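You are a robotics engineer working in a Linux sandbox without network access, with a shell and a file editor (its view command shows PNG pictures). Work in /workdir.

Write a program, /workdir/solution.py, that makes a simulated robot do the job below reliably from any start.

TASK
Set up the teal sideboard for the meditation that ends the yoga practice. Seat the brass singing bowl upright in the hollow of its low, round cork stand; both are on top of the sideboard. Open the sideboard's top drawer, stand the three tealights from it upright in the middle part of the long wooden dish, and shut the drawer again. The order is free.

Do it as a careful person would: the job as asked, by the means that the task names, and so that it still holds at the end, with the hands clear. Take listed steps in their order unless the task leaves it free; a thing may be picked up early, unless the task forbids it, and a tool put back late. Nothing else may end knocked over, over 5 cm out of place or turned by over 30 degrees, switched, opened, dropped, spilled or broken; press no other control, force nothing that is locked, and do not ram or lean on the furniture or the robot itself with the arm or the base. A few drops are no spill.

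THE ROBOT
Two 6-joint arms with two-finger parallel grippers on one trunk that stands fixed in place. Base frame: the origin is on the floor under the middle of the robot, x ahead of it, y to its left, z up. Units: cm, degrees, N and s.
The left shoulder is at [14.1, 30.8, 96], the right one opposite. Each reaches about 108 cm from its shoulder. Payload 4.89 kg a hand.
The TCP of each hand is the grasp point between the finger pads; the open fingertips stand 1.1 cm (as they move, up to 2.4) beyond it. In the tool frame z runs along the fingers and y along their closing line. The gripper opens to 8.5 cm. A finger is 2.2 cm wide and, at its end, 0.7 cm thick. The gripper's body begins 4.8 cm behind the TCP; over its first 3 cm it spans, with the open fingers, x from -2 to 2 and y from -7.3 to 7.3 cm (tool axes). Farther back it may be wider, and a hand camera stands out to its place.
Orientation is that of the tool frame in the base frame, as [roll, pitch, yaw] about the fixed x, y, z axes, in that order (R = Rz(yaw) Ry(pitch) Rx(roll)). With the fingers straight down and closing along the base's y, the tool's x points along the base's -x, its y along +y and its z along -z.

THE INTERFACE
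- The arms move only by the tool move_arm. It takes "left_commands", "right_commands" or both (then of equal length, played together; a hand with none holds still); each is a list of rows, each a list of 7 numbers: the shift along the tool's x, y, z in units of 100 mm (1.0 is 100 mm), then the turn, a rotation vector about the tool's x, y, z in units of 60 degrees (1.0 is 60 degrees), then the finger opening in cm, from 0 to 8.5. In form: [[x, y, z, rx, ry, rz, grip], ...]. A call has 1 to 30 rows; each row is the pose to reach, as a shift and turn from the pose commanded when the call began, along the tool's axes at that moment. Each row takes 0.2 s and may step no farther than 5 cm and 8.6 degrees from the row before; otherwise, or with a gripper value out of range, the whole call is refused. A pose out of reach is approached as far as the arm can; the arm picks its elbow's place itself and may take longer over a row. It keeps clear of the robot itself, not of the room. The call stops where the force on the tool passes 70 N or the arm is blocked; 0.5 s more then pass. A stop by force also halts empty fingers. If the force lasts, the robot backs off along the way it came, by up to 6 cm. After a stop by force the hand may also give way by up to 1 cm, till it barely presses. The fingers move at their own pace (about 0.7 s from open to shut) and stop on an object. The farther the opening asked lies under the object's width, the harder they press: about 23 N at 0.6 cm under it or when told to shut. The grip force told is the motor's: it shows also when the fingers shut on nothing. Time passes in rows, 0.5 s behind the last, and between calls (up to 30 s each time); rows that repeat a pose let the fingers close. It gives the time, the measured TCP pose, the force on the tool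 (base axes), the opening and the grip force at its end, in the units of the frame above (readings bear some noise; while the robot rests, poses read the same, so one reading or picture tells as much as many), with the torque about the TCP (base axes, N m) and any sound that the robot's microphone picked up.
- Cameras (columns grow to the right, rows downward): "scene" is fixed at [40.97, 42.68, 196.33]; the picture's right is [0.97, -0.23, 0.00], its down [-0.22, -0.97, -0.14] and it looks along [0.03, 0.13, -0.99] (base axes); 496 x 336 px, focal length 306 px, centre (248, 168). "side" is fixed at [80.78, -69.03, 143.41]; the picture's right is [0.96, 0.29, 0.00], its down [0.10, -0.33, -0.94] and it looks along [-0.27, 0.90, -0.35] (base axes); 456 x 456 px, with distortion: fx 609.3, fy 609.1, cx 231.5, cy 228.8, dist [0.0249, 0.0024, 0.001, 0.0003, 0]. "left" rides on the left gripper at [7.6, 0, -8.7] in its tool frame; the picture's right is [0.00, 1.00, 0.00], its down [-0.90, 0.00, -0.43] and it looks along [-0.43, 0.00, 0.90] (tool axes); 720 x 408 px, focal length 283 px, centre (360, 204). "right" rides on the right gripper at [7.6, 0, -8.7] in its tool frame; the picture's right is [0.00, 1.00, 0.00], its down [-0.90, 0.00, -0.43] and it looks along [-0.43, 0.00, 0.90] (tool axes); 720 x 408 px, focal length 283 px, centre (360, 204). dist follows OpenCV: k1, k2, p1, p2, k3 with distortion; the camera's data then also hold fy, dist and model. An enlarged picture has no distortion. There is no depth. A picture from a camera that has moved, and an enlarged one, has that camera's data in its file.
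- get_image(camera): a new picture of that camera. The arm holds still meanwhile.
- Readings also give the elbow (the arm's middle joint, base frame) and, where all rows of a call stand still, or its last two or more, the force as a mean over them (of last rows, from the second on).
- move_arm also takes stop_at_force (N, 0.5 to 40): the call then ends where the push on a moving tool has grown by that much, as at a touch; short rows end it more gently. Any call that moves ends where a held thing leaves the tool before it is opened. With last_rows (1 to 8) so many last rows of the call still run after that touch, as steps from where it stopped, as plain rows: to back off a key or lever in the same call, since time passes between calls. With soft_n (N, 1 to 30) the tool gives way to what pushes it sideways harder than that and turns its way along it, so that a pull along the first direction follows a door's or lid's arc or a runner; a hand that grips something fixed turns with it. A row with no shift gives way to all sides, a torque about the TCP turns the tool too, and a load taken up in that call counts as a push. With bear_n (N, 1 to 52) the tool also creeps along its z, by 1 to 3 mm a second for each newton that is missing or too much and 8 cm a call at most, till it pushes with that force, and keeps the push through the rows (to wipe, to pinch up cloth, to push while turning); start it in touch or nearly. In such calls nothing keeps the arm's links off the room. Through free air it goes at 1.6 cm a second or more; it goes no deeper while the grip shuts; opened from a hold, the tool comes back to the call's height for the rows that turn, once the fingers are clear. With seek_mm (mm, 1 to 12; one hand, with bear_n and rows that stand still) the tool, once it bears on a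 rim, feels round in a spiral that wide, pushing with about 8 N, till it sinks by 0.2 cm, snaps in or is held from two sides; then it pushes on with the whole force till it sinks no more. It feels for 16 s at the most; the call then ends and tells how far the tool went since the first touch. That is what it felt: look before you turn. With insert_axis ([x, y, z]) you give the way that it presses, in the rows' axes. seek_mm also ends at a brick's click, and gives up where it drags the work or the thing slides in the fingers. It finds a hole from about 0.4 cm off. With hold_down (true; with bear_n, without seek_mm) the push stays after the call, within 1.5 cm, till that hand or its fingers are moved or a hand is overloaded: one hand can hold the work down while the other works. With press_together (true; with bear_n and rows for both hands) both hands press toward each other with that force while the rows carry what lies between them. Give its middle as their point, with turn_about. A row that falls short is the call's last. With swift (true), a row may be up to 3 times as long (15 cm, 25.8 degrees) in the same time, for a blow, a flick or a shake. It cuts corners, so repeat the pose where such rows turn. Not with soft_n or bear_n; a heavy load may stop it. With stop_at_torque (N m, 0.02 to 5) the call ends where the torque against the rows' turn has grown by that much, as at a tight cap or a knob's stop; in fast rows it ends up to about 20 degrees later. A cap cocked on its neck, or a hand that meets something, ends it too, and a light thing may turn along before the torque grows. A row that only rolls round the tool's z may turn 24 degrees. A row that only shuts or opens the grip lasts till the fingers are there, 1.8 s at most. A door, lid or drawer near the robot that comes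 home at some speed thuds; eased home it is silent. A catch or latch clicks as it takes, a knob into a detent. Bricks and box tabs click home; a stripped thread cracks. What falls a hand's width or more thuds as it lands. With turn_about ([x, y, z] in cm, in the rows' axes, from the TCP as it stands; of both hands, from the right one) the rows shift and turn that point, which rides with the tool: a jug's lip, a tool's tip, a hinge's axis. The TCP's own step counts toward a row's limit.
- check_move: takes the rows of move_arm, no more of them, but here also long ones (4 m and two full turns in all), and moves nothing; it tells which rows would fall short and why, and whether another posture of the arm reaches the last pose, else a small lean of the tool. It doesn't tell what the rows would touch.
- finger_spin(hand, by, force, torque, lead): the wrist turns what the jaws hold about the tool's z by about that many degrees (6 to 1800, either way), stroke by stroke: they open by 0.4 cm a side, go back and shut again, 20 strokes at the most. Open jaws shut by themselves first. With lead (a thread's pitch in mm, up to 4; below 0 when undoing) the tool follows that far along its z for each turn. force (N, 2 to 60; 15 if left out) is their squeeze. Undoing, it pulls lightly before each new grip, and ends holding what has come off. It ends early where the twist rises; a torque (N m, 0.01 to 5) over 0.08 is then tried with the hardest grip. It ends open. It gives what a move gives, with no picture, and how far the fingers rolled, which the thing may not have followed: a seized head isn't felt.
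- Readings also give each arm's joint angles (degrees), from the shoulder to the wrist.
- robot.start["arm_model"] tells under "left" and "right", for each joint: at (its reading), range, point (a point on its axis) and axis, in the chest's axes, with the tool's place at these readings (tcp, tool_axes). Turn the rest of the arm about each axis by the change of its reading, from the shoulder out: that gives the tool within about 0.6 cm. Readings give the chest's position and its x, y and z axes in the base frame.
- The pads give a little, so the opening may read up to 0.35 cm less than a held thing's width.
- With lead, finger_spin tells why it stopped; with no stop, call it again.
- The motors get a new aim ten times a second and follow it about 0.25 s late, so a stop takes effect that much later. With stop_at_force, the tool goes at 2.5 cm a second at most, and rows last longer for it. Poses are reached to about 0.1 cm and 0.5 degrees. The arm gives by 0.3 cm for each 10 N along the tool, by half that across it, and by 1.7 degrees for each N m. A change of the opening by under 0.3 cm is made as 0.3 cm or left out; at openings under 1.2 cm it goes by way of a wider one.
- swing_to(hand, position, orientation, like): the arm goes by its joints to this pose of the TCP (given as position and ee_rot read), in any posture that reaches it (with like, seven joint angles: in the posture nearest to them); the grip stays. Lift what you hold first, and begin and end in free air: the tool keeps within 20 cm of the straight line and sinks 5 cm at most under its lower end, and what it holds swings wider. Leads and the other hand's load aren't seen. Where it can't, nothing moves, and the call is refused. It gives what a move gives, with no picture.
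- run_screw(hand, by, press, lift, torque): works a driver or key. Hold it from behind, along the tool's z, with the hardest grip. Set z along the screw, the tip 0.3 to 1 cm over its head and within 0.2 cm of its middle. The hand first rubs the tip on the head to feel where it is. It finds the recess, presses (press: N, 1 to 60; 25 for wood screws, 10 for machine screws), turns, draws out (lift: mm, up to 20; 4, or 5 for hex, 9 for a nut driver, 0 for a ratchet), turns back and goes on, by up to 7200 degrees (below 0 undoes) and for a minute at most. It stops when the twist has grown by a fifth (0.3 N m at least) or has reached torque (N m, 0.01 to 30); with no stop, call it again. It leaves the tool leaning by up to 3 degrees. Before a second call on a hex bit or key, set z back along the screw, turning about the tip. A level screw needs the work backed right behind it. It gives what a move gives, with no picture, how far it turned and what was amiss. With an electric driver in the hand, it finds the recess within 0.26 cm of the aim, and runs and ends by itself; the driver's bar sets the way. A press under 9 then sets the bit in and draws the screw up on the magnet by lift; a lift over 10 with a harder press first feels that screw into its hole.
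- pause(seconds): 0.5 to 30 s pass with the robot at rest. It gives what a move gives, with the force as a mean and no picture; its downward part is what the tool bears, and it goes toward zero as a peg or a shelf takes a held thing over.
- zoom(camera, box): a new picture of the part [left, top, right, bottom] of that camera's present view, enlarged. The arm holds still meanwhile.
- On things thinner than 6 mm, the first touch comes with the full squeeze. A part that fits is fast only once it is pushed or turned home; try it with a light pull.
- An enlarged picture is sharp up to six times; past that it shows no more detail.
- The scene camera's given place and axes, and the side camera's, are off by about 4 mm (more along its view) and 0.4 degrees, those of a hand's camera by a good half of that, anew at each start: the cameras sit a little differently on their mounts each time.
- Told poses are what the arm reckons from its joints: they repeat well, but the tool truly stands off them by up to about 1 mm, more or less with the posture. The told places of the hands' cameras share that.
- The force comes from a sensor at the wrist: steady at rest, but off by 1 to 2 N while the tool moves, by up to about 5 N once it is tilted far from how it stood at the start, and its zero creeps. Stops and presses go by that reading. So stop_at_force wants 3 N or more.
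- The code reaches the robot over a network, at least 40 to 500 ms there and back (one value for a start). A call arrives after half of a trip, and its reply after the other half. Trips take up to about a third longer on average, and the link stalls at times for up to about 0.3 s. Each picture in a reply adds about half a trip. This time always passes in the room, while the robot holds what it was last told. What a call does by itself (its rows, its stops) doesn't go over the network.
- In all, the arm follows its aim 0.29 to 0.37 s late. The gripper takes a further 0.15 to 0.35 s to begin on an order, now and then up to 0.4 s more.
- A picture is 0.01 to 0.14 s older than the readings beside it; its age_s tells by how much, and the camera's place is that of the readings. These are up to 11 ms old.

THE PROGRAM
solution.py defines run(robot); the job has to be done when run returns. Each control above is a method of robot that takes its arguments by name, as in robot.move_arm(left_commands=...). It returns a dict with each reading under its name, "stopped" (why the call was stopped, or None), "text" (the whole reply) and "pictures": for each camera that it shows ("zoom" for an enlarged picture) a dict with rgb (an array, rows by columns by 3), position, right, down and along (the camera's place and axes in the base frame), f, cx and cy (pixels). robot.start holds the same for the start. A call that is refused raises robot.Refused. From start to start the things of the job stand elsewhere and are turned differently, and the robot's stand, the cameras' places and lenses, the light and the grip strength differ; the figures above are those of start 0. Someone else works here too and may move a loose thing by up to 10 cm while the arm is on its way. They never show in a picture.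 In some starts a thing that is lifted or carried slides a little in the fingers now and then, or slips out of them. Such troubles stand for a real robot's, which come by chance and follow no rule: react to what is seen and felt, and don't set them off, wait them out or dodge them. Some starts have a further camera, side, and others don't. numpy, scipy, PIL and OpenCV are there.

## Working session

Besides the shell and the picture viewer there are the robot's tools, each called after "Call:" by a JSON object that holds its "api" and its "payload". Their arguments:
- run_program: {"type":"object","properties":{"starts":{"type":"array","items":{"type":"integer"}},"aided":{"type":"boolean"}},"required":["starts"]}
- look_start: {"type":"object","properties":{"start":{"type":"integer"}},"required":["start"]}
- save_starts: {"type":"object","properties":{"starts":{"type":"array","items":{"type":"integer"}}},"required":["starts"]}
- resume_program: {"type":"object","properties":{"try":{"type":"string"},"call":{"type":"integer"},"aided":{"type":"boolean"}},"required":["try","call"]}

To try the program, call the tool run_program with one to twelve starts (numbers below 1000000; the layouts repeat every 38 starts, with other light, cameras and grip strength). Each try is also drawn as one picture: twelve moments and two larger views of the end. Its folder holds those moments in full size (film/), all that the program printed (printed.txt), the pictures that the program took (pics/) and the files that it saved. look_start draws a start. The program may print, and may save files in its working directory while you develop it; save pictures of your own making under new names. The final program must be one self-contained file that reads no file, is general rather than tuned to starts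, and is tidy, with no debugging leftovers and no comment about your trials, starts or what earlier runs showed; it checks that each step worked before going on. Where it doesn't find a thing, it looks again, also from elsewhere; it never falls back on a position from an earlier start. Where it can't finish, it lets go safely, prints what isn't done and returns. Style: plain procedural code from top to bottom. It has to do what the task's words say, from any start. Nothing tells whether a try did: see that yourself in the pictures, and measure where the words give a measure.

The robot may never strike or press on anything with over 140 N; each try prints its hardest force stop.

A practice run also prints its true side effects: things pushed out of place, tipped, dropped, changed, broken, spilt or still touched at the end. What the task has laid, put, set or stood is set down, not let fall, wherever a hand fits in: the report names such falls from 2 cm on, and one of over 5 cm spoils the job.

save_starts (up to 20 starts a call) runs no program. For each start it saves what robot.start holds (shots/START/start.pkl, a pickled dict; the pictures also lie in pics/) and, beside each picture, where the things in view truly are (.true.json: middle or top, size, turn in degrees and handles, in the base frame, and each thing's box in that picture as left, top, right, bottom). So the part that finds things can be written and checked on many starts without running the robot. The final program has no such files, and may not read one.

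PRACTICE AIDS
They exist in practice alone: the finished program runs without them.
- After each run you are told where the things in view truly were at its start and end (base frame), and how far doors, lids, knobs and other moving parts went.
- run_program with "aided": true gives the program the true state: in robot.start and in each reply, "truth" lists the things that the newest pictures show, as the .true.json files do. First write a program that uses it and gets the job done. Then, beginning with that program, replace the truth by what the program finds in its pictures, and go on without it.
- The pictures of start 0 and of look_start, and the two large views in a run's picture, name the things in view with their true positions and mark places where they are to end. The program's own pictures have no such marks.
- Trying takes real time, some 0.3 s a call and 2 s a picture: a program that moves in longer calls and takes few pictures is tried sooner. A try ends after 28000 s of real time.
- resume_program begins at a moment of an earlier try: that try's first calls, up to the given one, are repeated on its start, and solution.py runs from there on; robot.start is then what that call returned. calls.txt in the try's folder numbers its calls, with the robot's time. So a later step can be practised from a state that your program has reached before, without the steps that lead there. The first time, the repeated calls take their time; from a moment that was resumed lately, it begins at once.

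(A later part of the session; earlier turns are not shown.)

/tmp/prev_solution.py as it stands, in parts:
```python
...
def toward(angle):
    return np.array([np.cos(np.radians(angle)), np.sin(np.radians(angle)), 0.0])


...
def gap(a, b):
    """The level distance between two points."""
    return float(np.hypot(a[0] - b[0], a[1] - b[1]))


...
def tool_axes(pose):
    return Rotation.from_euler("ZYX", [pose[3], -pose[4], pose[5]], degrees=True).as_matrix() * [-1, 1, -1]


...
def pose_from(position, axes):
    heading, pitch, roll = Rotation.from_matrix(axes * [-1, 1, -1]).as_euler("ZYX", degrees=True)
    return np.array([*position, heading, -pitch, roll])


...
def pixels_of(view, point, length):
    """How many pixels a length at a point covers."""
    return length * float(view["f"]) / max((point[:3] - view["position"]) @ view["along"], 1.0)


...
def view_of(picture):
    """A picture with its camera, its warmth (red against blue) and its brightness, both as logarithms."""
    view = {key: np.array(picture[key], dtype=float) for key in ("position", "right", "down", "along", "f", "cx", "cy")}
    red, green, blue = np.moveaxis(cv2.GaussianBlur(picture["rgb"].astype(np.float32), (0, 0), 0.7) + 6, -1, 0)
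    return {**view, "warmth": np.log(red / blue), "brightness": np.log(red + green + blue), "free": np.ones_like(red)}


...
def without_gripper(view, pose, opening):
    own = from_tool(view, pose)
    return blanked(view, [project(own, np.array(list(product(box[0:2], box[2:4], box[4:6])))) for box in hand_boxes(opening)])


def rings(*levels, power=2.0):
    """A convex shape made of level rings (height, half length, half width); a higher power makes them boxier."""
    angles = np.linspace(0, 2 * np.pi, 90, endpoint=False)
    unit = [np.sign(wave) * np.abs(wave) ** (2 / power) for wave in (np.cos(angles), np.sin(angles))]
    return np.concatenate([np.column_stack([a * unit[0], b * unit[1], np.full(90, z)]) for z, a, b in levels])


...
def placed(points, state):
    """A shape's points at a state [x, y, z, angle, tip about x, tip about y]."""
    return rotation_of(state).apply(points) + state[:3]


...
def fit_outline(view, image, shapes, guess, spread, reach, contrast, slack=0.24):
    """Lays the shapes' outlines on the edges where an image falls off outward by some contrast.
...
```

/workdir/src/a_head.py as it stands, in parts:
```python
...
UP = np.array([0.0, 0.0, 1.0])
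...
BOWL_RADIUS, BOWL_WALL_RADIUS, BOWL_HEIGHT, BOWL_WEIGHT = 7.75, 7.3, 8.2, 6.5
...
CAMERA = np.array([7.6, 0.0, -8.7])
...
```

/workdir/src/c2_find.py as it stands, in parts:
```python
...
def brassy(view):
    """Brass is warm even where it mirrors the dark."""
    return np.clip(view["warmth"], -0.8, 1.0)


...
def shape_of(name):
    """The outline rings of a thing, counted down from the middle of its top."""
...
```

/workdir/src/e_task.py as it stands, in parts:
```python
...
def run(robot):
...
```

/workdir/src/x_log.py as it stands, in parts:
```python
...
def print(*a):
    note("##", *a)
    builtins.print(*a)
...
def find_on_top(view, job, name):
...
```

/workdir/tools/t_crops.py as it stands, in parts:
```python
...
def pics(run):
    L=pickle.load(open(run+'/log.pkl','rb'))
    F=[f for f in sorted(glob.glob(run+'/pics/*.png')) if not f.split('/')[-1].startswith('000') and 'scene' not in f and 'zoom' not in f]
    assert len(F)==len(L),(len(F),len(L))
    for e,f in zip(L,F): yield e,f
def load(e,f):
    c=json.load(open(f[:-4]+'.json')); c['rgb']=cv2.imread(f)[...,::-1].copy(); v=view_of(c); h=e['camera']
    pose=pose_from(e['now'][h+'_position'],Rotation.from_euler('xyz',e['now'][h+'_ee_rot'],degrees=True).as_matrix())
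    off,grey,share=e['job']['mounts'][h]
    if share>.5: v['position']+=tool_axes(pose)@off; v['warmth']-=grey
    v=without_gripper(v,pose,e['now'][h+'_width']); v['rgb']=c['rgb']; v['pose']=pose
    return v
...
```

View /workdir/view/t041.png

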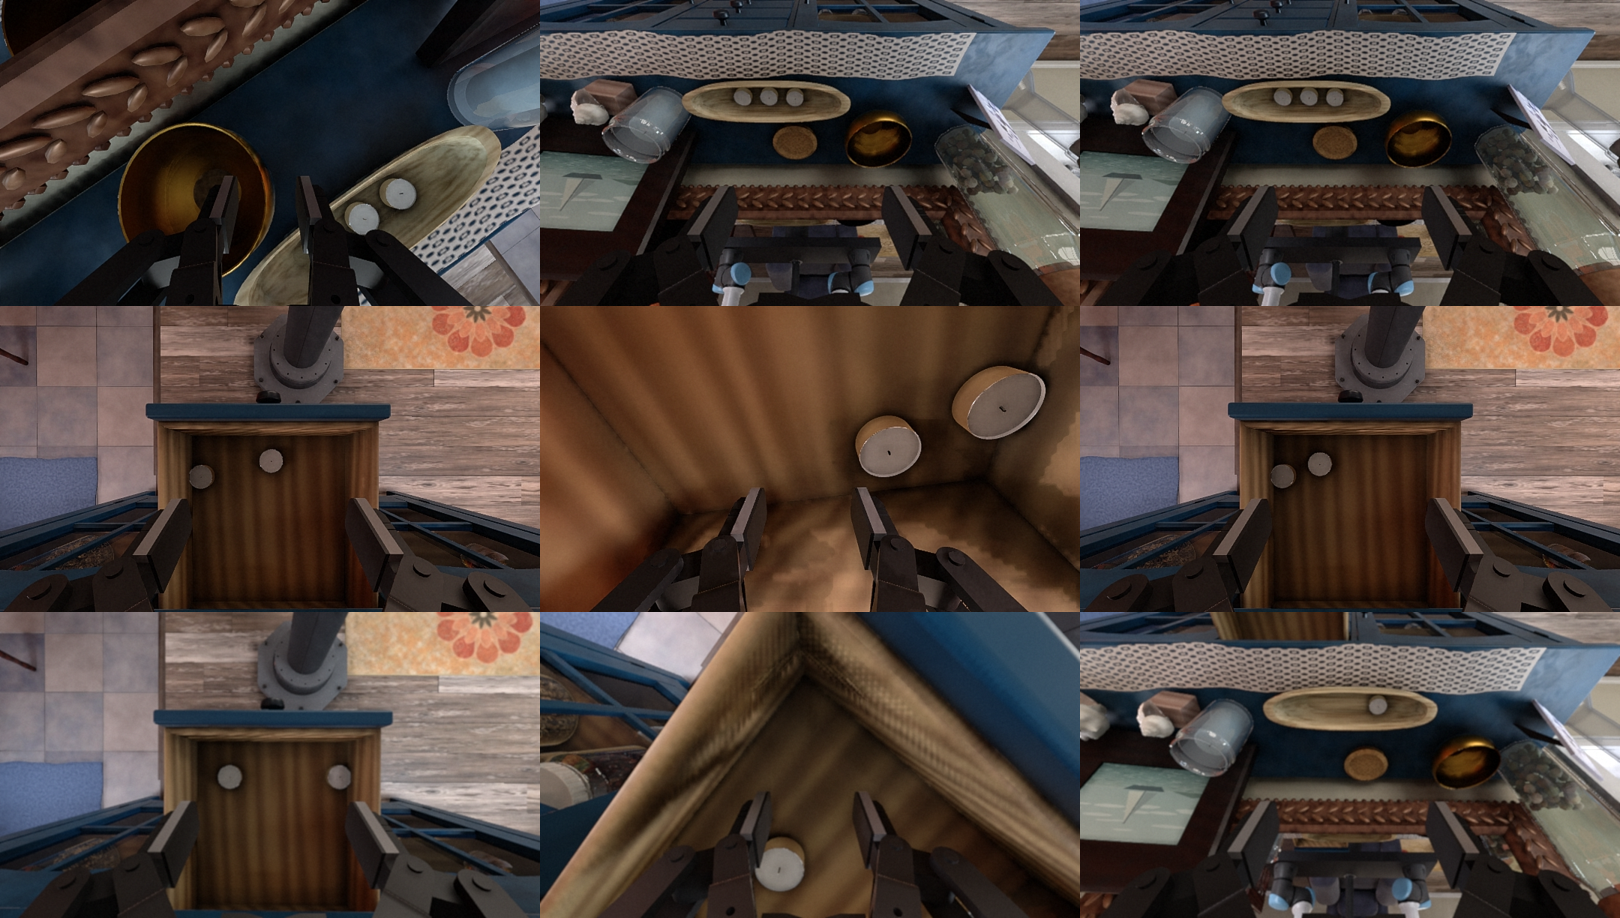

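```bash
cd /workdir; cat > tools/t_tilt.py <<'EOF'
import sys; sys.path.insert(0,'tools')
from t_crops import *
from multiprocessing import Pool
def one(run):
    try: P=list(pics(run))
    except Exception: return []
    out=[]
    for i,(e,f) in enumerate(P):
        b=[t for t in e['truth'] if t['name']=='singing bowl']
        if not b or not 95.3<b[0]['centre'][2]<96.6 or e['job']['held']: continue
        if not e['tag'].startswith(('confirm/seat_bowl','overview/inspect')): continue
        v=load(e,f); r=[]
        for sp in (3,8,20):
            st,sh,share=fit_outline(v,brassy(v),[shape_of('bowl')],[*e['job']['stand'][:2],99.65,0,0,0],[1,1,.5,0,sp,sp],np.clip(pixels_of(v,np.array(b[0]['centre']),1.0),4,25),.12)
            r.append((round(float(st[4]),1),round(float(st[5]),1),round(float(np.hypot(*st[4:])),1),round(float(share),2)))
        held=[(t['tilt'],x['now'][x['camera']+'_width']) for x,_ in P[max(i-3,0):i] if x['job']['held']=='bowl' for t in x['truth'] if t['name']=='singing bowl']
        out.append((e['tag'][:7],run[5:],b[0]['tilt'],r,held))
    return out
if __name__=='__main__':
    runs=[r for a in sys.argv[1:] for r in sorted(glob.glob(a)) if glob.glob(r+'/log.pkl')]
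    with Pool(2) as p: R=sum(p.map(one,runs,1),[])
    pickle.dump(R,open('/tmp/tilt.pkl','wb'))
    for k in ('confirm','overvie'):
        S=[r for r in R if r[0]==k]; print(k,len(S))
        for t in sorted({r[2] for r in S}):
            Q=[r for r in S if r[2]==t]
            print('  true',t,len(Q),*[f"| sp{sp}: {min(q[3][j][2] for q in Q)}..{np.median([q[3][j][2] for q in Q]):.1f}..{max(q[3][j][2] for q in Q)}" for j,sp in enumerate((3,8,20))])
    for r in R:
        if r[2]>=4: print(r)
EOF
OMP_NUM_THREADS=1 python3 tools/t_tilt.py 'runs/02*' 'runs/03*'
```

```text
confirm 62
  true 0 6 | sp3: 0.3..1.6..3.4 | sp8: 0.3..3.0..4.0 | sp20: 0.2..3.0..4.1
  true 1 20 | sp3: 0.3..2.1..3.6 | sp8: 0.3..2.8..4.1 | sp20: 0.8..2.9..4.1
  true 2 29 | sp3: 0.7..1.6..3.1 | sp8: 0.7..2.1..4.0 | sp20: 0.9..2.2..4.0
  true 3 3 | sp3: 1.2..1.5..1.7 | sp8: 1.9..1.9..2.1 | sp20: 1.8..1.9..2.0
  true 4 2 | sp3: 2.1..2.1..2.1 | sp8: 1.9..3.2..4.5 | sp20: 2.0..4.2..6.3
  true 5 1 | sp3: 3.3..3.3..3.3 | sp8: 3.9..3.9..3.9 | sp20: 4.0..4.0..4.0
  true 7 1 | sp3: 6.1..6.1..6.1 | sp8: 7.0..7.0..7.0 | sp20: 7.0..7.0..7.0
overvie 67
  true 0 7 | sp3: 0.5..1.2..2.3 | sp8: 0.5..1.5..2.5 | sp20: 0.4..1.3..2.5
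  true 1 23 | sp3: 0.3..1.6..3.0 | sp8: 0.3..1.7..3.2 | sp20: 0.3..1.7..17.3
  true 2 30 | sp3: 1.2..2.3..8.9 | sp8: 1.1..2.6..13.7 | sp20: 1.2..2.5..14.2
  true 3 3 | sp3: 2.4..3.1..3.1 | sp8: 3.1..3.3..10.9 | sp20: 3.3..3.6..11.3
  true 4 2 | sp3: 3.0..3.5..4.1 | sp8: 4.5..11.2..18.0 | sp20: 4.4..12.2..20.1
  true 5 1 | sp3: 4.2..4.2..4.2 | sp8: 4.4..4.4..4.4 | sp20: 4.5..4.5..4.5
  true 7 1 | sp3: 4.4..4.4..4.4 | sp8: 4.7..4.7..4.7 | sp20: 4.8..4.8..4.8
('confirm', '024_start2', 4, [(1.3, 1.7, 2.1, 0.87), (1.7, 4.2, 4.5, 1.0), (0.7, 6.3, 6.3, 1.0)], [(1, 0.84)])
('overvie', '024_start2', 4, [(0.2, 4.1, 4.1, 1.0), (0.2, 4.5, 4.5, 1.0), (0.2, 4.4, 4.4, 1.0)], [(1, 0.84)])
('confirm', '026_start93', 7, [(0.1, -6.1, 6.1, 1.0), (0.4, -7.0, 7.0, 1.0), (0.3, -7.0, 7.0, 1.0)], [(3, 0.68)])
('overvie', '026_start93', 7, [(-0.4, -4.4, 4.4, 0.98), (-0.7, -4.6, 4.7, 0.98), (-1.1, -4.7, 4.8, 0.98)], [(3, 0.68)])
('confirm', '031_start108', 5, [(2.4, -2.3, 3.3, 1.0), (2.9, -2.7, 3.9, 1.0), (2.8, -2.8, 4.0, 1.0)], [(3, 0.64), (3, 0.61)])
('overvie', '031_start108', 5, [(4.2, -0.0, 4.2, 0.96), (4.4, 0.0, 4.4, 0.96), (4.5, 0.0, 4.5, 0.96)], [(3, 0.64), (3, 0.61)])
('confirm', '033_start304', 4, [(2.0, -0.7, 2.1, 1.0), (1.8, -0.5, 1.9, 1.0), (1.9, -0.5, 2.0, 1.0)], [(3, 0.76), (3, 0.52)])
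('overvie', '033_start304', 4, [(2.8, 1.0, 3.0, 0.91), (14.4, -10.7, 18.0, 0.74), (16.6, -11.4, 20.1, 0.7)], [(3, 0.76), (3, 0.52)])
```

```bash
cd /workdir; grep -n "look " runs/026_start93/trace.txt | tail -14; awk '/confirm\/take_bowl/{f=1} f' runs/026_start93/trace.txt | head -50 | cut -c1-190; sed -n 140,160p runs/041_start41018/calls.txt | tr '\n' ';'
python3 -c "
from PIL import Image
S=['174','177','183','186']
o=Image.new('RGB',(1440,816))
for i,n in enumerate(S): o.paste(Image.open(f'runs/041_start41018/pics/{n}_left.png'),((i%2)*720,(i//2)*408))
o.save('view/t018.png')"
```

```text
127:99 look lower_into_dish/stand_one_light
133:104 look look_into_dish/stand_one_light
141:110 look look_at_knob/slide_drawer
151:119 look look_at_knob/slide_drawer
155:122 look overview/seat_bowl
161:126 look confirm/ready_stand
171:135 look confirm/ready_stand
174:137 look confirm/take_bowl
178:140 look confirm/take_bowl
182:143 look take_bowl/seat_bowl
187:147 look seat_bowl/attempt
201:160 look confirm/seat_bowl
206:164 look overview/inspect
208:165 look look_into_dish/inspect
137 look confirm/take_bowl
   F bowl [87.65, 30.79, 98.59, 0.0, 0.56, -1.07] ERR ([-0.05, -0.01], 94.7, 0)
138 t 373.2 l 4 [83.26, 25.0, 107.19, 144.9, -29.5, 0.1] uv (14.31, 34.94) F [-0.7, 0.0, -0.1] w 3.48 {} 
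139 t 377.1 l 15 [83.29, 24.94, 101.86, 144.9, -30.0, 0.3] uv (14.34, 34.88) F [-0.2, 0.0, 0.7] w 3.48 {'stop_at_force': 4} 
140 look confirm/take_bowl
   F bowl [87.71, 30.8, 98.56, 0.0, 1.05, -0.09] ERR ([0.01, 0.0], 94.7, 0)
141 t 379.2 l 4 [83.28, 24.93, 101.86, 145.2, -30.2, -0.3] uv (14.33, 34.87) F [-0.5, -0.1, -0.2] w 3.48 {} 
142 t 382.8 l 13 [83.35, 24.98, 97.28, 145.0, -30.1, 0.2] uv (14.4, 34.92) F [-0.3, -0.2, 0.0] w 3.48 {'stop_at_force': 4} 
143 look take_bowl/seat_bowl
   F bowl [87.64, 30.84, 98.53, 0.0, -0.38, -1.45] ERR ([-0.06, 0.04], 94.7, 0)
144 t 385.1 l 2 [83.37, 24.97, 97.33, 144.5, -30.0, -0.3] uv (14.42, 34.91) F [1.2, -0.3, 1.9] w 0.73 {} 
145 t 387.4 l 6 [83.33, 25.0, 100.69, 145.0, -29.9, 0.1] uv (14.38, 34.94) F [-0.5, -0.2, -6.4] w 0.68 {'stop_at_force': 12} 
146 t 391.0 l 9 [89.61, 25.35, 100.73, 145.0, -30.0, 0.1] uv (20.66, 35.29) F [-0.1, -0.5, -6.3] w 0.68 {'stop_at_force': 12} 
147 look seat_bowl/attempt
   F stand [96.94, 15.22, 92.5, 0.0, 0.0, 0.0] ERR [-0.06, -0.18]
148 t 398.8 l 22 [91.68, 9.36, 101.29, 145.0, -30.1, -0.1] uv (22.72, 19.3) F [0.0, -0.3, -6.6] w 0.57 {'stop_at_force': 12} 
149 t 401.1 l 7 [93.22, 9.4, 100.67, 145.0, -30.1, -0.1] uv (24.26, 19.34) F [-0.4, 0.4, -6.4] w 0.57 {'stop_at_force': 5} 
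150 t 404.4 l 20 [93.16, 9.32, 99.26, 145.1, -29.7, 0.0] uv (24.2, 19.26) F [-0.6, -0.2, -5.8] w 0.57 {'stop_at_force': 3.5} stopped in row 13 (left hand): the force on the tool changed by a
151 t 406.2 l 4 [93.16, 9.3, 99.17, 145.0, -29.8, -0.3] uv (24.2, 19.24) F [-1.8, 0.0, -3.7] w 0.51 {} 
152 t 407.9 l 4 [93.15, 9.33, 98.95, 144.8, -30.0, -0.7] uv (24.19, 19.27) F [-2.0, -0.4, -1.1] w 0.51 {} 
153 t 409.6 l 4 [93.15, 9.36, 98.78, 144.8, -29.9, -0.7] uv (24.19, 19.3) F [-3.1, -0.6, -0.8] w 0.51 {} 
154 t 411.3 l 4 [93.09, 9.33, 98.53, 144.7, -29.8, -0.8] uv (24.13, 19.27) F [-1.5, -1.5, 1.5] w 0.51 {} 
155 t 413.0 l 4 [93.13, 9.33, 98.45, 144.6, -29.8, -0.9] uv (24.17, 19.27) F [-1.9, -2.2, 4.4] w 0.51 {} 
156 t 415.8 l 2 [93.12, 9.38, 98.53, 144.7, -29.7, -1.1] uv (24.16, 19.32) F [-0.1, -0.2, -0.3] w 3.48 {} 
157 t 417.8 l 5 [93.26, 9.37, 100.08, 144.9, -29.9, 0.2] uv (24.3, 19.31) F [-0.4, -0.3, -0.6] w 3.48 {} 
158 t 419.7 l 5 [93.24, 9.41, 103.96, 144.9, -29.9, 0.2] uv (24.28, 19.35) F [0.1, 0.2, -0.6] w 3.48 {} 
159 t 421.6 l 5 [93.24, 9.41, 107.66, 144.9, -29.9, 0.2] uv (24.28, 19.35) F [-0.3, 0.0, -0.5] w 3.48 {} 
160 look confirm/seat_bowl
   F bowl [96.98, 15.34, 99.65, 0.0, 0.18, -6.36] ERR ([-0.52, 0.04], 95.9, 7)
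161 t 425.1 l 11 [64.96, 9.24, 107.61, 144.9, -29.9, 0.1] uv (-4.0, 19.19) F [0.1, 0.3, -0.2] w 3.48 {} 
162 t 429.2 l 16 [66.91, 9.68, 118.79, 72.5, -6.0, 0.0] uv (-2.05, 19.63) F [-0.1, 1.0, -0.5] w 8.53 {} 
163 t 433.4 l 16 [69.03, 10.06, 130.03, 0.0, 17.9, -0.1] uv (0.07, 20.01) F [-0.4, 0.1, -0.7] w 8.53 {} 
164 look overview/inspect
   F bowl [97.55, 15.54, 99.16, 0.0, -0.99, -4.75] ERR ([0.05, 0.24], 95.9, 7)
165 look look_into_dish/inspect
   F dish [82.97, 0.82, 95.55, -90.42, 0.0, 0.0] ERR [-0.32, -0.23, -0.42]
   F lights [[83.17, -5.49, 92.95], [83.02, 0.39, 92.95], [83.08, 6.3, 92.95]] ERR [[-0.13, 0.11], [-0.18, -0.01], [-0.12, -0.0]] true [([83.3, -5.6, 92.1], 0), ([83.2, 6.3, 92.1], 0), ([83.
166 t 436.4 l 5 [64.93, 10.06, 130.01, 0.0, 17.9, -0.1] uv (-4.03, 20.01) F [0.1, 0.6, -1.1] w 8.53 {} 
167 t 440.9 l 18 [48.86, 66.97, 125.12, 0.1, 0.3, 0.2] uv (-20.06, 76.93) F [0.0, 0.6, -0.4] w 8.53 {} 
140 338.1 s move_arm;141 338.1 s get_image;142 339.8 s move_arm;143 343.3 s move_arm;144 343.4 s get_image;145 345.0 s move_arm;146 346.6 s move_arm;147 347.7 s move_arm;148 351.1 s move_arm;149 352.8 s move_arm;150 352.9 s get_image;151 360.4 s move_arm;152 360.5 s get_image;153 363.2 s move_arm;154 367.7 s move_arm;155 369.3 s move_arm;156 370.8 s move_arm;157 373.7 s move_arm;158 375.4 s move_arm;159 377.2 s move_arm;160 379.2 s move_arm;
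```

View /workdir/view/t018.png

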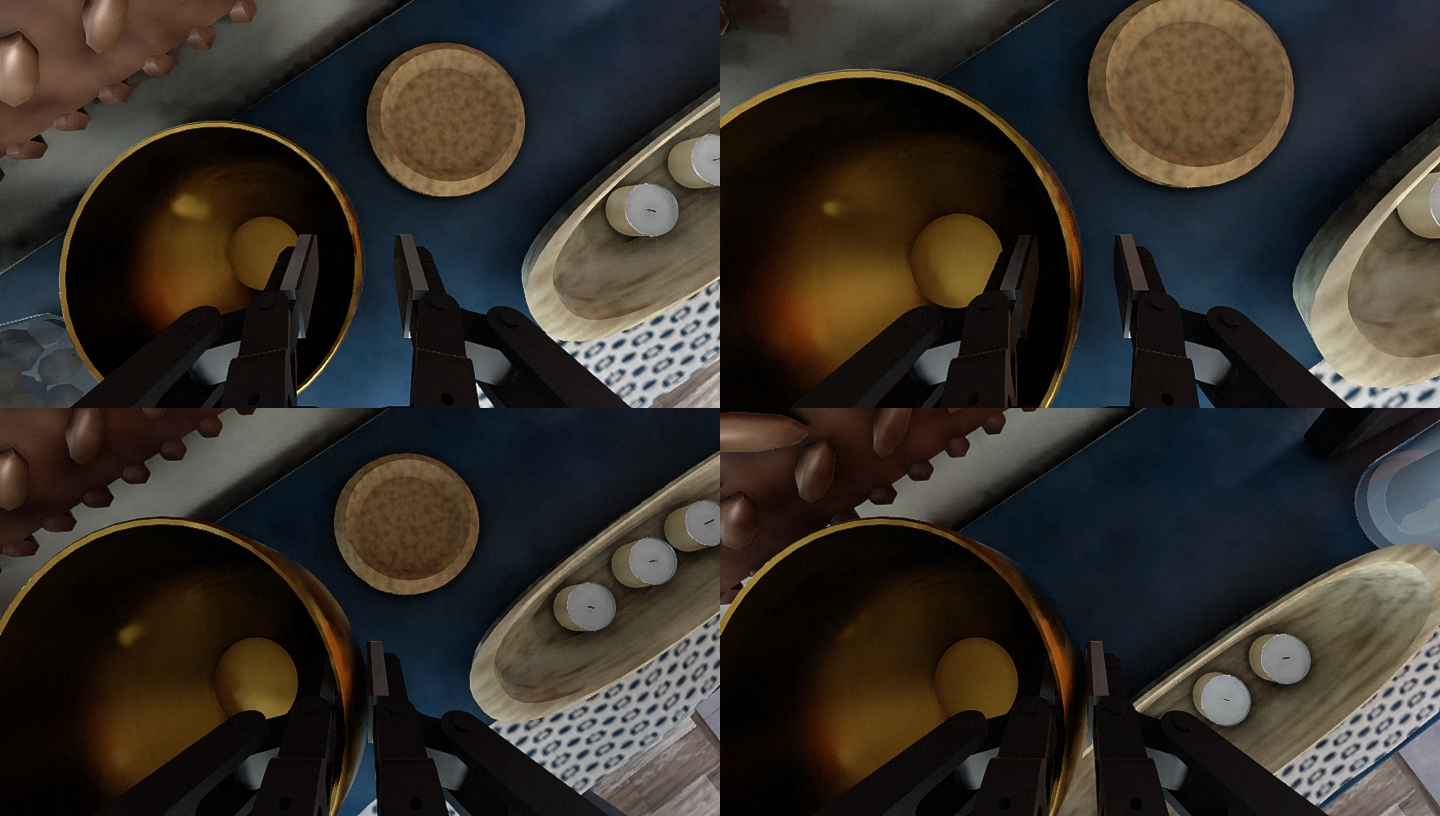

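```bash
cd /workdir; cat > tools/t_tilt2.py <<'EOF'
import sys; sys.path.insert(0,'tools')
from t_crops import *
from multiprocessing import Pool
SP=(1,3,8)
def fits(v,pose,sp,rim0):
    F=[fit_outline(v,brassy(v),[shape_of('bowl')],[*(rim0-d*UP),0,0,0],[.6,.6,1,0,sp,sp],25,.12) for d in (0.3,1.8)]
    return max(F,key=lambda f:f[2])
def one(run):
    try: P=list(pics(run))
    except Exception: return []
    out=[]
    for i,(e,f) in enumerate(P):
        b=[t for t in e['truth'] if t['name']=='singing bowl']
        if not b or e['job']['held']!='bowl' or e['now'][e['camera']+'_width']<0.12: continue
        v=load(e,f); pose=v['pose']; ax=tool_axes(pose); rim0=pose[:3]+0.53*ax[:,2]+1.7*UP-BOWL_WALL_RADIUS*ax[:,1]
        r=[]
        for sp in SP:
            st,sh,share=fits(v,pose,sp,rim0)
            t=np.array([st[4],st[5],0]); r.append((round(float(t@toward(pose[3])),1),round(float(t@ax[:,1]),1),round(float(np.hypot(*st[4:])),1),round(float(share),2),round(float(rim0[2]-st[2]),2)))
        fin=[t['tilt'] for x,_ in P[i+1:i+3] if x['tag'].startswith('confirm/seat') for t in x['truth'] if t['name']=='singing bowl']
        out.append((run[5:],b[0]['tilt'],e['now'][e['camera']+'_width'],r,fin))
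    return out
if __name__=='__main__':
    runs=[r for a in sys.argv[1:] for r in sorted(glob.glob(a)) if glob.glob(r+'/log.pkl')]
    with Pool(2) as p: S=sum(p.map(one,runs,1),[])
    for t in sorted({r[1] for r in S}):
        Q=[r for r in S if r[1]==t]
        print('  true',t,len(Q),*[f"| sp{sp}: {min(q[3][j][2] for q in Q)}..{np.median([q[3][j][2] for q in Q]):.1f}..{max(q[3][j][2] for q in Q)}" for j,sp in enumerate(SP)], 'final',sorted(f for q in Q for f in q[4]))
    for r in S:
        if r[1]>=3: print(r[0],r[1],r[2],r[3][0],r[3][2],r[4])
    for run,n in (('041_start41018','183'),('041_start41018','186')):
        f=f'/workdir/runs/{run}/pics/{n}_left.png'; cam=json.load(open(f[:-4]+'.json')); cam['rgb']=cv2.imread(f)[...,::-1].copy(); v=view_of(cam)
        y=v['right']; z=0.9*v['along']-0.43*v['down']; z/=np.linalg.norm(z); ax=np.column_stack([np.cross(y,z),y,z]); pose=pose_from(v['position']-ax@CAMERA,ax)
        v=without_gripper(v,pose,0.7); rim0=pose[:3]+0.53*ax[:,2]+1.7*UP-BOWL_WALL_RADIUS*ax[:,1]
        for sp in SP:
            st,sh,share=fits(v,pose,sp,rim0); print(n,sp,np.round(st[:3]-rim0,2),np.round(st[4:],1),round(share,2))
EOF
OMP_NUM_THREADS=1 python3 tools/t_tilt2.py 'runs/02[4-9]*' 'runs/03*'
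```

```text
  true 0 7 | sp1: 0.7..0.9..1.5 | sp3: 1.1..4.2..5.4 | sp8: 1.2..5.1..9.4 final [1, 1, 1, 1, 1, 2]
  true 1 22 | sp1: 0.3..0.9..2.1 | sp3: 0.6..4.1..7.9 | sp8: 0.7..5.7..9.0 final [0, 0, 0, 0, 0, 0, 0, 0, 1, 1, 1, 1, 1, 2, 2, 2, 2, 2, 2, 2, 4]
  true 2 19 | sp1: 0.5..1.2..1.8 | sp3: 2.2..4.9..8.2 | sp8: 2.7..7.1..9.8 final [0, 0, 1, 1, 1, 1, 1, 1, 1, 1, 1, 2, 2, 2, 2, 2, 3]
  true 3 39 | sp1: 0.2..1.4..2.1 | sp3: 1.8..4.5..9.9 | sp8: 1.9..5.4..10.4 final [1, 1, 1, 1, 1, 1, 1, 2, 2, 2, 2, 2, 2, 2, 2, 2, 2, 2, 2, 2, 2, 2, 2, 2, 2, 2, 2, 2, 2, 2, 2, 2, 3, 3, 4, 4, 5, 5, 7]
  true 4 18 | sp1: 0.6..1.8..2.4 | sp3: 1.8..3.5..11.3 | sp8: 1.8..4.7..15.4 final [1, 1, 2, 2, 2, 2, 2, 2, 2, 2, 2, 2, 2, 2, 2, 2, 3, 3]
  true 5 1 | sp1: 1.1..1.1..1.1 | sp3: 7.1..7.1..7.1 | sp8: 5.2..5.2..5.2 final [1]
  true 10 1 | sp1: 7.1..7.1..7.1 | sp3: 9.0..9.0..9.0 | sp8: 9.1..9.1..9.1 final []
024_start1 3 0.68 (1.0, 0.9, 1.4, 0.92, 0.43) (0.0, 4.5, 4.5, 0.93, 0.81) [1]
025_start31 4 0.76 (1.2, 1.6, 2.0, 0.85, 0.67) (0.0, 7.7, 7.7, 0.98, 1.23) [2]
026_start76 3 0.72 (-0.1, 1.0, 1.0, 0.95, 0.73) (-2.3, 4.0, 4.6, 0.98, 1.11) [1]
026_start87 5 0.88 (0.1, 1.1, 1.1, 0.87, 1.11) (0.8, 5.2, 5.2, 0.98, 1.33) [1]
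026_start91 3 0.73 (0.5, 1.1, 1.2, 0.9, 0.55) (-1.2, 6.1, 6.2, 0.96, 1.02) [2]
026_start93 3 0.68 (-0.2, 0.3, 0.3, 0.92, 0.68) (-3.3, 2.5, 4.1, 0.86, 1.11) [7]
026_start98 3 0.76 (1.1, 1.8, 2.1, 0.86, 0.53) (-0.5, 8.1, 8.1, 0.95, 1.16) [2]
029_start100 3 0.81 (1.2, 1.6, 2.0, 0.84, 0.47) (-0.1, 7.3, 7.3, 1.0, 1.04) [2]
029_start100 3 0.81 (-0.2, 1.1, 1.1, 0.97, 0.43) (-0.7, 2.3, 2.4, 0.97, 0.56) [2]
029_start101 3 0.83 (0.9, 1.0, 1.3, 0.9, 0.5) (-0.7, 6.9, 6.9, 1.0, 1.14) [1]
029_start101 3 0.83 (1.0, 0.6, 1.2, 0.98, 0.48) (2.0, 0.3, 2.0, 0.97, 0.35) [1]
029_start103 4 0.76 (1.4, 1.5, 2.1, 0.83, 0.6) (0.8, 5.1, 5.2, 0.86, 0.89) [2]
029_start103 4 0.76 (1.4, 1.3, 1.9, 0.97, 0.55) (2.0, 1.8, 2.7, 0.97, 0.53) [2]
029_start104 4 0.76 (0.8, 0.8, 1.2, 0.87, 0.61) (2.2, 1.2, 2.5, 0.87, 0.46) [2]
029_start104 4 0.76 (1.3, 0.9, 1.6, 0.95, 0.61) (3.0, 0.3, 3.0, 1.0, 0.37) [2]
029_start105 3 0.72 (0.8, 1.6, 1.8, 0.95, 0.53) (-0.4, 8.4, 8.4, 0.95, 1.21) [2]
029_start105 3 0.72 (1.1, 1.2, 1.6, 1.0, 0.46) (0.9, 2.2, 2.4, 1.0, 0.56) [2]
029_start108 3 0.72 (0.9, 1.4, 1.6, 0.86, 0.46) (-0.4, 6.5, 6.5, 0.9, 1.04) [2]
029_start108 3 0.72 (1.1, 1.3, 1.7, 0.93, 0.39) (0.5, 3.3, 3.4, 0.98, 0.63) [2]
029_start88 3 0.76 (1.2, 1.7, 2.1, 0.84, 0.56) (-0.1, 7.9, 7.9, 0.95, 1.18) [2]
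029_start89 10 0.39 (-6.0, 4.3, 7.1, 0.93, 2.28) (-7.7, 5.5, 9.1, 0.98, 2.43) []
029_start89 3 0.75 (0.4, 1.7, 1.7, 0.9, 0.6) (-1.0, 7.5, 7.5, 0.98, 1.13) [2]
029_start93 3 0.76 (0.8, 0.5, 0.9, 0.87, 0.59) (-0.5, 3.3, 3.3, 0.88, 0.83) [3]
029_start93 3 0.76 (1.0, 0.9, 1.4, 1.0, 0.62) (1.6, 0.9, 1.9, 1.0, 0.52) [3]
029_start99 4 0.75 (0.9, 1.2, 1.5, 0.86, 0.57) (-0.3, 7.6, 7.6, 1.0, 1.21) [2]
029_start99 4 0.75 (0.8, 0.5, 1.0, 0.97, 0.5) (1.6, 0.8, 1.8, 0.95, 0.45) [2]
030_start104 4 0.72 (1.4, 1.9, 2.4, 0.82, 0.57) (0.8, 5.1, 5.2, 0.9, 0.83) [2]
030_start104 4 0.72 (0.9, 1.3, 1.6, 0.82, 0.5) (0.6, 3.6, 3.7, 0.85, 0.69) [2]
030_start109 4 0.72 (1.3, 1.7, 2.1, 0.85, 0.47) (-0.5, 8.0, 8.0, 0.93, 1.14) [3]
030_start109 4 0.72 (1.3, 1.4, 1.8, 0.87, 0.34) (0.8, 4.0, 4.1, 0.9, 0.65) [3]
030_start111 3 0.74 (0.7, 1.0, 1.2, 0.9, 0.49) (-3.0, 9.0, 9.5, 0.93, 1.48) [2]
030_start111 3 0.74 (0.0, 0.9, 0.9, 0.95, 0.46) (-0.5, 4.1, 4.1, 0.95, 0.82) [2]
030_start76 3 0.72 (0.4, 1.5, 1.6, 0.88, 0.71) (-1.3, 8.8, 8.9, 0.94, 1.32) [2]
030_start76 3 0.72 (0.3, 1.2, 1.3, 0.74, 0.6) (0.3, 4.2, 4.2, 0.8, 0.83) [2]
030_start89 3 0.81 (-0.6, 1.3, 1.5, 0.85, 0.55) (-2.3, 10.2, 10.4, 0.91, 1.34) [2]
030_start89 3 0.81 (0.7, 1.4, 1.6, 0.84, 0.48) (1.7, 1.2, 2.1, 0.82, 0.57) [2]
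031_start108 3 0.64 (-1.4, -0.8, 1.6, 0.91, -0.28) (-6.0, -0.7, 6.0, 0.81, 0.55) [5]
031_start108 3 0.61 (-0.7, -0.2, 0.8, 0.97, -0.25) (-5.4, -0.2, 5.4, 0.97, 0.46) [5]
031_start109 3 0.76 (1.1, 1.6, 2.0, 0.85, 0.4) (-0.5, 8.2, 8.2, 0.98, 1.08) [2]
031_start109 3 0.76 (1.0, 1.0, 1.4, 0.92, 0.27) (0.6, 2.8, 2.8, 0.83, 0.47) [2]
031_start110 4 0.83 (1.9, 0.3, 1.9, 0.86, 0.67) (1.2, 3.4, 3.6, 0.86, 0.96) [1]
031_start110 4 0.83 (1.2, 1.1, 1.6, 0.89, 0.71) (0.4, 3.8, 3.8, 0.88, 1.0) [1]
033_start304 3 0.76 (1.3, 1.7, 2.1, 0.78, 0.55) (1.4, 5.3, 5.5, 0.93, 0.55) [4]
033_start304 3 0.52 (-0.2, 0.1, 0.2, 0.69, 0.08) (-4.0, 5.4, 6.7, 0.67, 0.95) [4]
033_start305 4 0.77 (1.0, 1.5, 1.8, 0.88, 0.59) (-0.6, 8.7, 8.7, 0.91, 1.23) [2]
033_start305 4 0.77 (0.8, 1.5, 1.7, 0.78, 0.52) (0.5, 3.4, 3.5, 0.85, 0.72) [2]
033_start307 3 0.72 (0.2, 1.6, 1.6, 0.87, 0.48) (-0.8, 8.6, 8.6, 1.0, 1.18) [1]
033_start311 3 0.72 (0.8, 1.0, 1.3, 0.86, 0.39) (-1.2, 9.9, 10.0, 0.95, 1.4) [2]
033_start311 3 0.72 (-0.1, 0.9, 0.9, 0.78, 0.43) (-1.0, 3.2, 3.4, 0.84, 0.71) [2]
033_start313 3 0.75 (0.1, 1.1, 1.1, 0.84, 0.45) (-1.8, 9.3, 9.5, 0.95, 1.3) [2]
033_start313 3 0.75 (0.4, 1.1, 1.2, 0.86, 0.4) (-0.3, 3.3, 3.4, 0.89, 0.63) [2]
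033_start335 4 0.76 (0.6, 1.7, 1.8, 0.77, 0.61) (-1.0, 10.3, 10.4, 0.96, 1.48) [2]
033_start335 4 0.76 (-0.2, 0.6, 0.6, 0.8, 0.42) (-15.4, 1.0, 15.4, 0.69, 0.16) [2]
033_start336 4 0.77 (1.0, 1.6, 1.8, 0.87, 0.53) (0.5, 7.3, 7.4, 0.95, 1.08) [2]
033_start336 3 0.77 (0.7, 1.6, 1.7, 0.85, 0.5) (-0.0, 4.4, 4.4, 0.88, 0.82) [2]
034_start114 3 0.68 (0.6, 1.0, 1.2, 0.84, 0.06) (-0.2, 8.6, 8.6, 0.92, 0.86) [2]
034_start114 3 0.68 (0.0, 0.9, 0.9, 0.74, 0.36) (-1.0, 4.8, 4.9, 0.78, 0.88) [2]
034_start115 3 0.72 (0.7, 1.0, 1.2, 0.82, 0.51) (-1.0, 4.4, 4.5, 0.95, 0.87) [1]
034_start115 3 0.72 (0.9, 1.4, 1.7, 0.85, 0.51) (1.8, 2.3, 3.0, 0.8, 0.51) [1]
183 1 [-0.58  0.71 -1.25] [-2.  -1.4] 0.81
183 3 [-0.73  0.86 -1.34] [-5.6 -3.7] 0.88
183 8 [-0.76  0.87 -1.31] [-6.1 -3.7] 0.92
186 1 [-0.42  1.02 -1.28] [-2.7 -0.8] 0.85
186 3 [-0.27  1.11 -1.87] [-4.7 -4.4] 0.84
186 8 [-0.36  1.1  -1.77] [-5.5 -4.3] 0.87
```

```bash
cd /workdir; cat > tools/t_tilt3.py <<'EOF'
import sys; sys.path.insert(0,'tools')
from t_crops import *
from multiprocessing import Pool
def rimfit(v,st,kind):
    if kind==0: return st,1.0
    if kind==1: s,sh,share=fit_outline(v,v['brightness'],[rings((0,7.62,7.62))],st,[.5,.5,.5,0,8,8],8,.12)
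    if kind==2: s,sh,share=fit_outline(v,-v['brightness'],[rings((0,7.2,7.2))],st,[.5,.5,.5,0,8,8],8,.12)
    if kind==3:
        b=v['brightness']; ridge=cv2.morphologyEx(b,cv2.MORPH_TOPHAT,np.ones((11,11)))
        s,sh,share=fit_outline(v,ridge,[rings((0,7.62,7.62))],st,[.5,.5,.5,0,8,8],8,.12)
    return s,share
def one(run):
    try: P=list(pics(run))
    except Exception: return []
    out=[]
    for i,(e,f) in enumerate(P):
        b=[t for t in e['truth'] if t['name']=='singing bowl']
        if not b or not 95.3<b[0]['centre'][2]<96.6 or e['job']['held']: continue
        if not e['tag'].startswith(('confirm/seat_bowl','overview/inspect')): continue
        v=load(e,f); r=[]
        st0,sh,share=fit_outline(v,brassy(v),[shape_of('bowl')],[*e['job']['stand'][:2],99.65,0,0,0],[1,1,.5,0,3,3],np.clip(pixels_of(v,np.array(b[0]['centre']),1.0),4,25),.12)
        for k in range(4):
            st,share=rimfit(v,st0,k); t=np.array([st[4],st[5],0]); h=v['pose'][3]
            r.append((round(float(t@toward(h)),1),round(float(t@toward(h+90)),1),round(float(np.hypot(*st[4:])),1),round(float(share),2),round(float(st[2]),2)))
        out.append((e['tag'][:7],run[5:],b[0]['tilt'],r))
    return out
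if __name__=='__main__':
    runs=[r for a in sys.argv[1:] for r in sorted(glob.glob(a)) if glob.glob(r+'/log.pkl')]
    with Pool(2) as p: R=sum(p.map(one,runs,1),[])
    for k in ('confirm','overvie'):
        S=[r for r in R if r[0]==k]; print(k,len(S))
        for t in sorted({r[2] for r in S}):
            Q=[r for r in S if r[2]==t]
            print('  true',t,len(Q),*[f"| k{j}: {min(q[3][j][2] for q in Q)}..{np.median([q[3][j][2] for q in Q]):.1f}..{max(q[3][j][2] for q in Q)}" for j in range(4)])
        Q=[r for r in S if r[2]<=1]
        for j in range(4): print('   kind',j,'mean',np.round(np.mean([q[3][j] for q in Q],0),2),'sd',np.round(np.std([q[3][j] for q in Q],0),2))
EOF
OMP_NUM_THREADS=1 python3 tools/t_tilt3.py 'runs/02[4-9]*' 'runs/03*'
```

```text
confirm 62
  true 0 6 | k0: 0.3..1.6..3.4 | k1: 2.2..2.9..3.8 | k2: 0.4..0.7..1.2 | k3: 2.0..2.7..3.5
  true 1 20 | k0: 0.3..2.1..3.6 | k1: 2.3..3.0..4.8 | k2: 0.5..1.3..2.1 | k3: 1.8..3.1..4.7
  true 2 29 | k0: 0.7..1.6..3.1 | k1: 0.9..3.7..5.9 | k2: 1.5..2.3..3.5 | k3: 1.0..3.8..5.6
  true 3 3 | k0: 1.2..1.5..1.7 | k1: 3.8..4.3..4.7 | k2: 3.0..3.1..3.4 | k3: 4.2..4.3..4.7
  true 4 2 | k0: 2.1..2.1..2.1 | k1: 0.9..3.4..5.9 | k2: 3.0..3.4..3.8 | k3: 1.3..3.6..5.9
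  true 5 1 | k0: 3.3..3.3..3.3 | k1: 6.1..6.1..6.1 | k2: 5.3..5.3..5.3 | k3: 4.1..4.1..4.1
  true 7 1 | k0: 6.1..6.1..6.1 | k1: 7.6..7.6..7.6 | k2: 6.9..6.9..6.9 | k3: 7.6..7.6..7.6
   kind 0 mean [ 1.68 -0.93  2.02  1.   99.7 ] sd [0.9  0.77 0.99 0.   0.08]
   kind 1 mean [-1.39  2.51  3.14  0.96 99.4 ] sd [1.24 0.69 0.6  0.04 0.09]
   kind 2 mean [-0.18  0.91  1.18  1.   99.65] sd [0.69 0.52 0.47 0.   0.07]
   kind 3 mean [-1.43  2.4   3.06  0.98 99.39] sd [1.25 0.71 0.7  0.02 0.09]
overvie 67
  true 0 7 | k0: 0.5..1.2..2.3 | k1: 3.3..6.6..8.6 | k2: 0.6..0.8..1.0 | k3: 3.5..6.7..12.0
  true 1 23 | k0: 0.3..1.6..3.0 | k1: 2.1..5.0..16.7 | k2: 0.2..1.3..2.2 | k3: 1.9..3.1..7.1
  true 2 30 | k0: 1.2..2.3..8.9 | k1: 3.1..5.3..20.4 | k2: 1.0..2.0..13.1 | k3: 2.2..4.0..29.8
  true 3 3 | k0: 2.4..3.1..3.1 | k1: 3.6..4.5..8.8 | k2: 1.8..2.2..2.8 | k3: 2.8..3.6..7.8
  true 4 2 | k0: 3.0..3.5..4.1 | k1: 2.0..3.9..5.7 | k2: 3.3..4.2..5.1 | k3: 5.8..5.8..5.9
  true 5 1 | k0: 4.2..4.2..4.2 | k1: 5.9..5.9..5.9 | k2: 4.4..4.4..4.4 | k3: 6.4..6.4..6.4
  true 7 1 | k0: 4.4..4.4..4.4 | k1: 11.3..11.3..11.3 | k2: 5.3..5.3..5.3 | k3: 11.3..11.3..11.3
   kind 0 mean [-0.45  0.68  1.48  1.   99.13] sd [0.91 1.09 0.7  0.   0.17]
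   kind 1 mean [ 2.03 -4.45  6.39  0.65 99.71] sd [5.04 1.95 3.51 0.04 0.33]
   kind 2 mean [-9.000e-02  6.100e-01  1.070e+00  1.000e+00  9.938e+01] sd [0.82 0.58 0.51 0.   0.13]
   kind 3 mean [ 0.31 -3.79  4.27  0.73 99.9 ] sd [2.03 2.12 2.2  0.03 0.15]
```

```bash
cd /workdir; cat > tools/t_tilt4.py <<'EOF'
import sys; sys.path.insert(0,'tools')
from t_crops import *
from multiprocessing import Pool
def inner(v,st,reach=0.7,sp=8):
    return fit_outline(v,-v['brightness'],[rings((0,7.2,7.2))],st,[.5,.5,.5,0,sp,sp],np.clip(pixels_of(v,st,reach),4,25),.12)
def held_fit(v,pose):
    ax=tool_axes(pose); rim0=pose[:3]+0.53*ax[:,2]+1.7*UP-BOWL_WALL_RADIUS*ax[:,1]
    return max([fit_outline(v,brassy(v),[shape_of('bowl')],[*(rim0-d*UP),0,0,0],[.6,.6,1,0,1,1],25,.12) for d in (0.3,1.8)],key=lambda f:f[2])[0]
def one(run):
    try: P=list(pics(run))
    except Exception: return []
    out=[]
    for i,(e,f) in enumerate(P):
        b=[t for t in e['truth'] if t['name']=='singing bowl']
        if not b or 'bowl' not in e['job']: continue
        b=b[0]; held=e['job']['held']=='bowl'
        if held and e['now'][e['camera']+'_width']<0.12: continue
        if not held and not e['tag'].startswith(('confirm/take_bowl','take_bowl','overview/seat_bowl')): continue
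        v=load(e,f); pose=v['pose']
        st0=held_fit(v,pose) if held else find_on_top(v,e['job'],'bowl')
        if st0 is None: continue
        st,sh,share=inner(v,st0); r=[]
        for s in (st0,st):
            mid=placed(-4.0*UP,s); r.append((float(np.hypot(*s[4:])),gap(mid,b['centre']),float(mid[2]-b['centre'][2])))
        out.append(('held' if held else e['tag'][:12],run[5:],b['tilt'],r,round(float(sh),2),round(float(share),2),np.round(st[4:],1)))
    return out
if __name__=='__main__':
    runs=[r for a in sys.argv[1:] for r in sorted(glob.glob(a)) if glob.glob(r+'/log.pkl')]
    with Pool(2) as p: R=sum(p.map(one,runs,1),[])
    q=lambda a:f"{np.min(a):.2f}..{np.median(a):.2f}..{np.max(a):.2f}"
    for k in sorted({r[0] for r in R}):
        S=[r for r in R if r[0]==k]; print(k,len(S),'shown',q([r[4] for r in S]),'share',q([r[5] for r in S]))
        for j in (0,1): print('   ',('outline','inner')[j],'xy',q([r[3][j][1] for r in S]),'z',q([r[3][j][2] for r in S]))
        for t in sorted({r[2] for r in S}):
            Q=[r for r in S if r[2]==t]; print('    true',t,len(Q),'outline',q([r[3][0][0] for r in Q]),'inner',q([r[3][1][0] for r in Q]))
    for r in R:
        if abs(r[3][1][0]-r[2])>2.5: print(r[:3],r[4:])
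    for run,n in (('041_start41018','183'),('041_start41018','186'),('041_start41018','195')):
        f=f'/workdir/runs/{run}/pics/{n}_left.png'; cam=json.load(open(f[:-4]+'.json')); cam['rgb']=cv2.imread(f)[...,::-1].copy(); v=view_of(cam)
        y=v['right']; z=0.9*v['along']-0.43*v['down']; z/=np.linalg.norm(z); ax=np.column_stack([np.cross(y,z),y,z]); pose=pose_from(v['position']-ax@CAMERA,ax)
        v=without_gripper(v,pose,0.7 if n<'190' else 3.5); st,sh,share=inner(v,held_fit(v,pose) if n<'190' else np.array([86.78,14.14,99.73,0,-2.87,3.1])); print(n,np.round(st,1),sh,share)
EOF
OMP_NUM_THREADS=1 python3 tools/t_tilt4.py 'runs/02[4-9]*' 'runs/03*'
```

```text
confirm/take 165 shown 0.26..0.67..0.90 share 0.56..1.00..1.00
    outline xy 0.01..0.14..1.08 z -1.12..-0.10..0.33
    inner xy 0.01..0.11..1.11 z -0.92..-0.00..0.25
    true 0 165 outline 0.12..1.44..15.97 inner 0.04..0.41..15.47
held 107 shown 0.29..0.37..0.61 share 0.89..0.98..1.00
    outline xy 0.03..0.19..0.42 z -0.63..-0.22..0.44
    inner xy 0.06..0.25..0.66 z -0.37..0.22..0.91
    true 0 7 outline 0.72..0.90..1.49 inner 0.11..1.05..3.05
    true 1 22 outline 0.27..0.98..2.15 inner 0.11..1.87..4.08
    true 2 19 outline 0.46..1.17..1.76 inner 1.11..2.77..5.90
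    true 3 39 outline 0.25..1.35..2.12 inner 2.42..4.05..5.96
    true 4 18 outline 0.63..1.80..2.36 inner 2.97..4.64..5.45
    true 5 1 outline 1.06..1.06..1.06 inner 7.22..7.22..7.22
    true 10 1 outline 7.11..7.11..7.11 inner 9.45..9.45..9.45
overview/sea 94 shown 0.87..1.00..1.00 share 0.91..1.00..1.00
    outline xy 0.02..0.21..1.49 z -0.91..0.37..1.07
    inner xy 0.08..0.41..0.82 z -0.89..-0.26..0.28
    true 0 94 outline 1.77..3.54..7.68 inner 0.43..1.17..2.13
take_bowl/se 70 shown 0.38..0.41..0.47 share 0.82..1.00..1.00
    outline xy 0.06..0.23..0.41 z -0.64..-0.39..-0.14
    inner xy 0.01..0.10..0.48 z -0.60..0.07..0.49
    true 0 70 outline 0.66..3.03..4.91 inner 0.10..0.46..6.54
('confirm/take', '024_start0', 0) (0.35, 1.0, array([-1.5,  2.9]))
('held', '025_start9', 2) (0.44, 0.93, array([-5.3, -2.6]))
('held', '026_start76', 3) (0.49, 0.94, array([-1.6, -5.7]))
('take_bowl/se', '029_start100', 0) (0.44, 0.82, array([-6.1, -2.3]))
('confirm/take', '030_start112', 0) (0.9, 0.56, array([15.4, -1.6]))
('held', '030_start76', 3) (0.46, 0.98, array([-2.4, -5.2]))
('held', '031_start106', 0) (0.35, 0.89, array([-2. ,  2.3]))
('held', '033_start306', 1) (0.37, 0.92, array([-2.9,  2.2]))
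('held', '033_start310', 1) (0.35, 0.97, array([-2.6,  3.1]))
('held', '033_start310', 1) (0.34, 0.94, array([-2.8,  2.9]))
('take_bowl/se', '034_start115', 0) (0.47, 0.98, array([-1.4, -4.4]))
183 [ 8.400e+01  3.100e+01  1.038e+02  0.000e+00 -4.700e+00 -1.000e-01] 0.41 0.926829268292683
186 [ 85.8  14.8 104.1   0.   -5.4   1.7] 0.39 0.9487179487179487
195 [ 86.8  14.3 100.1   0.   -5.5   3.5] 0.64 1.0
```

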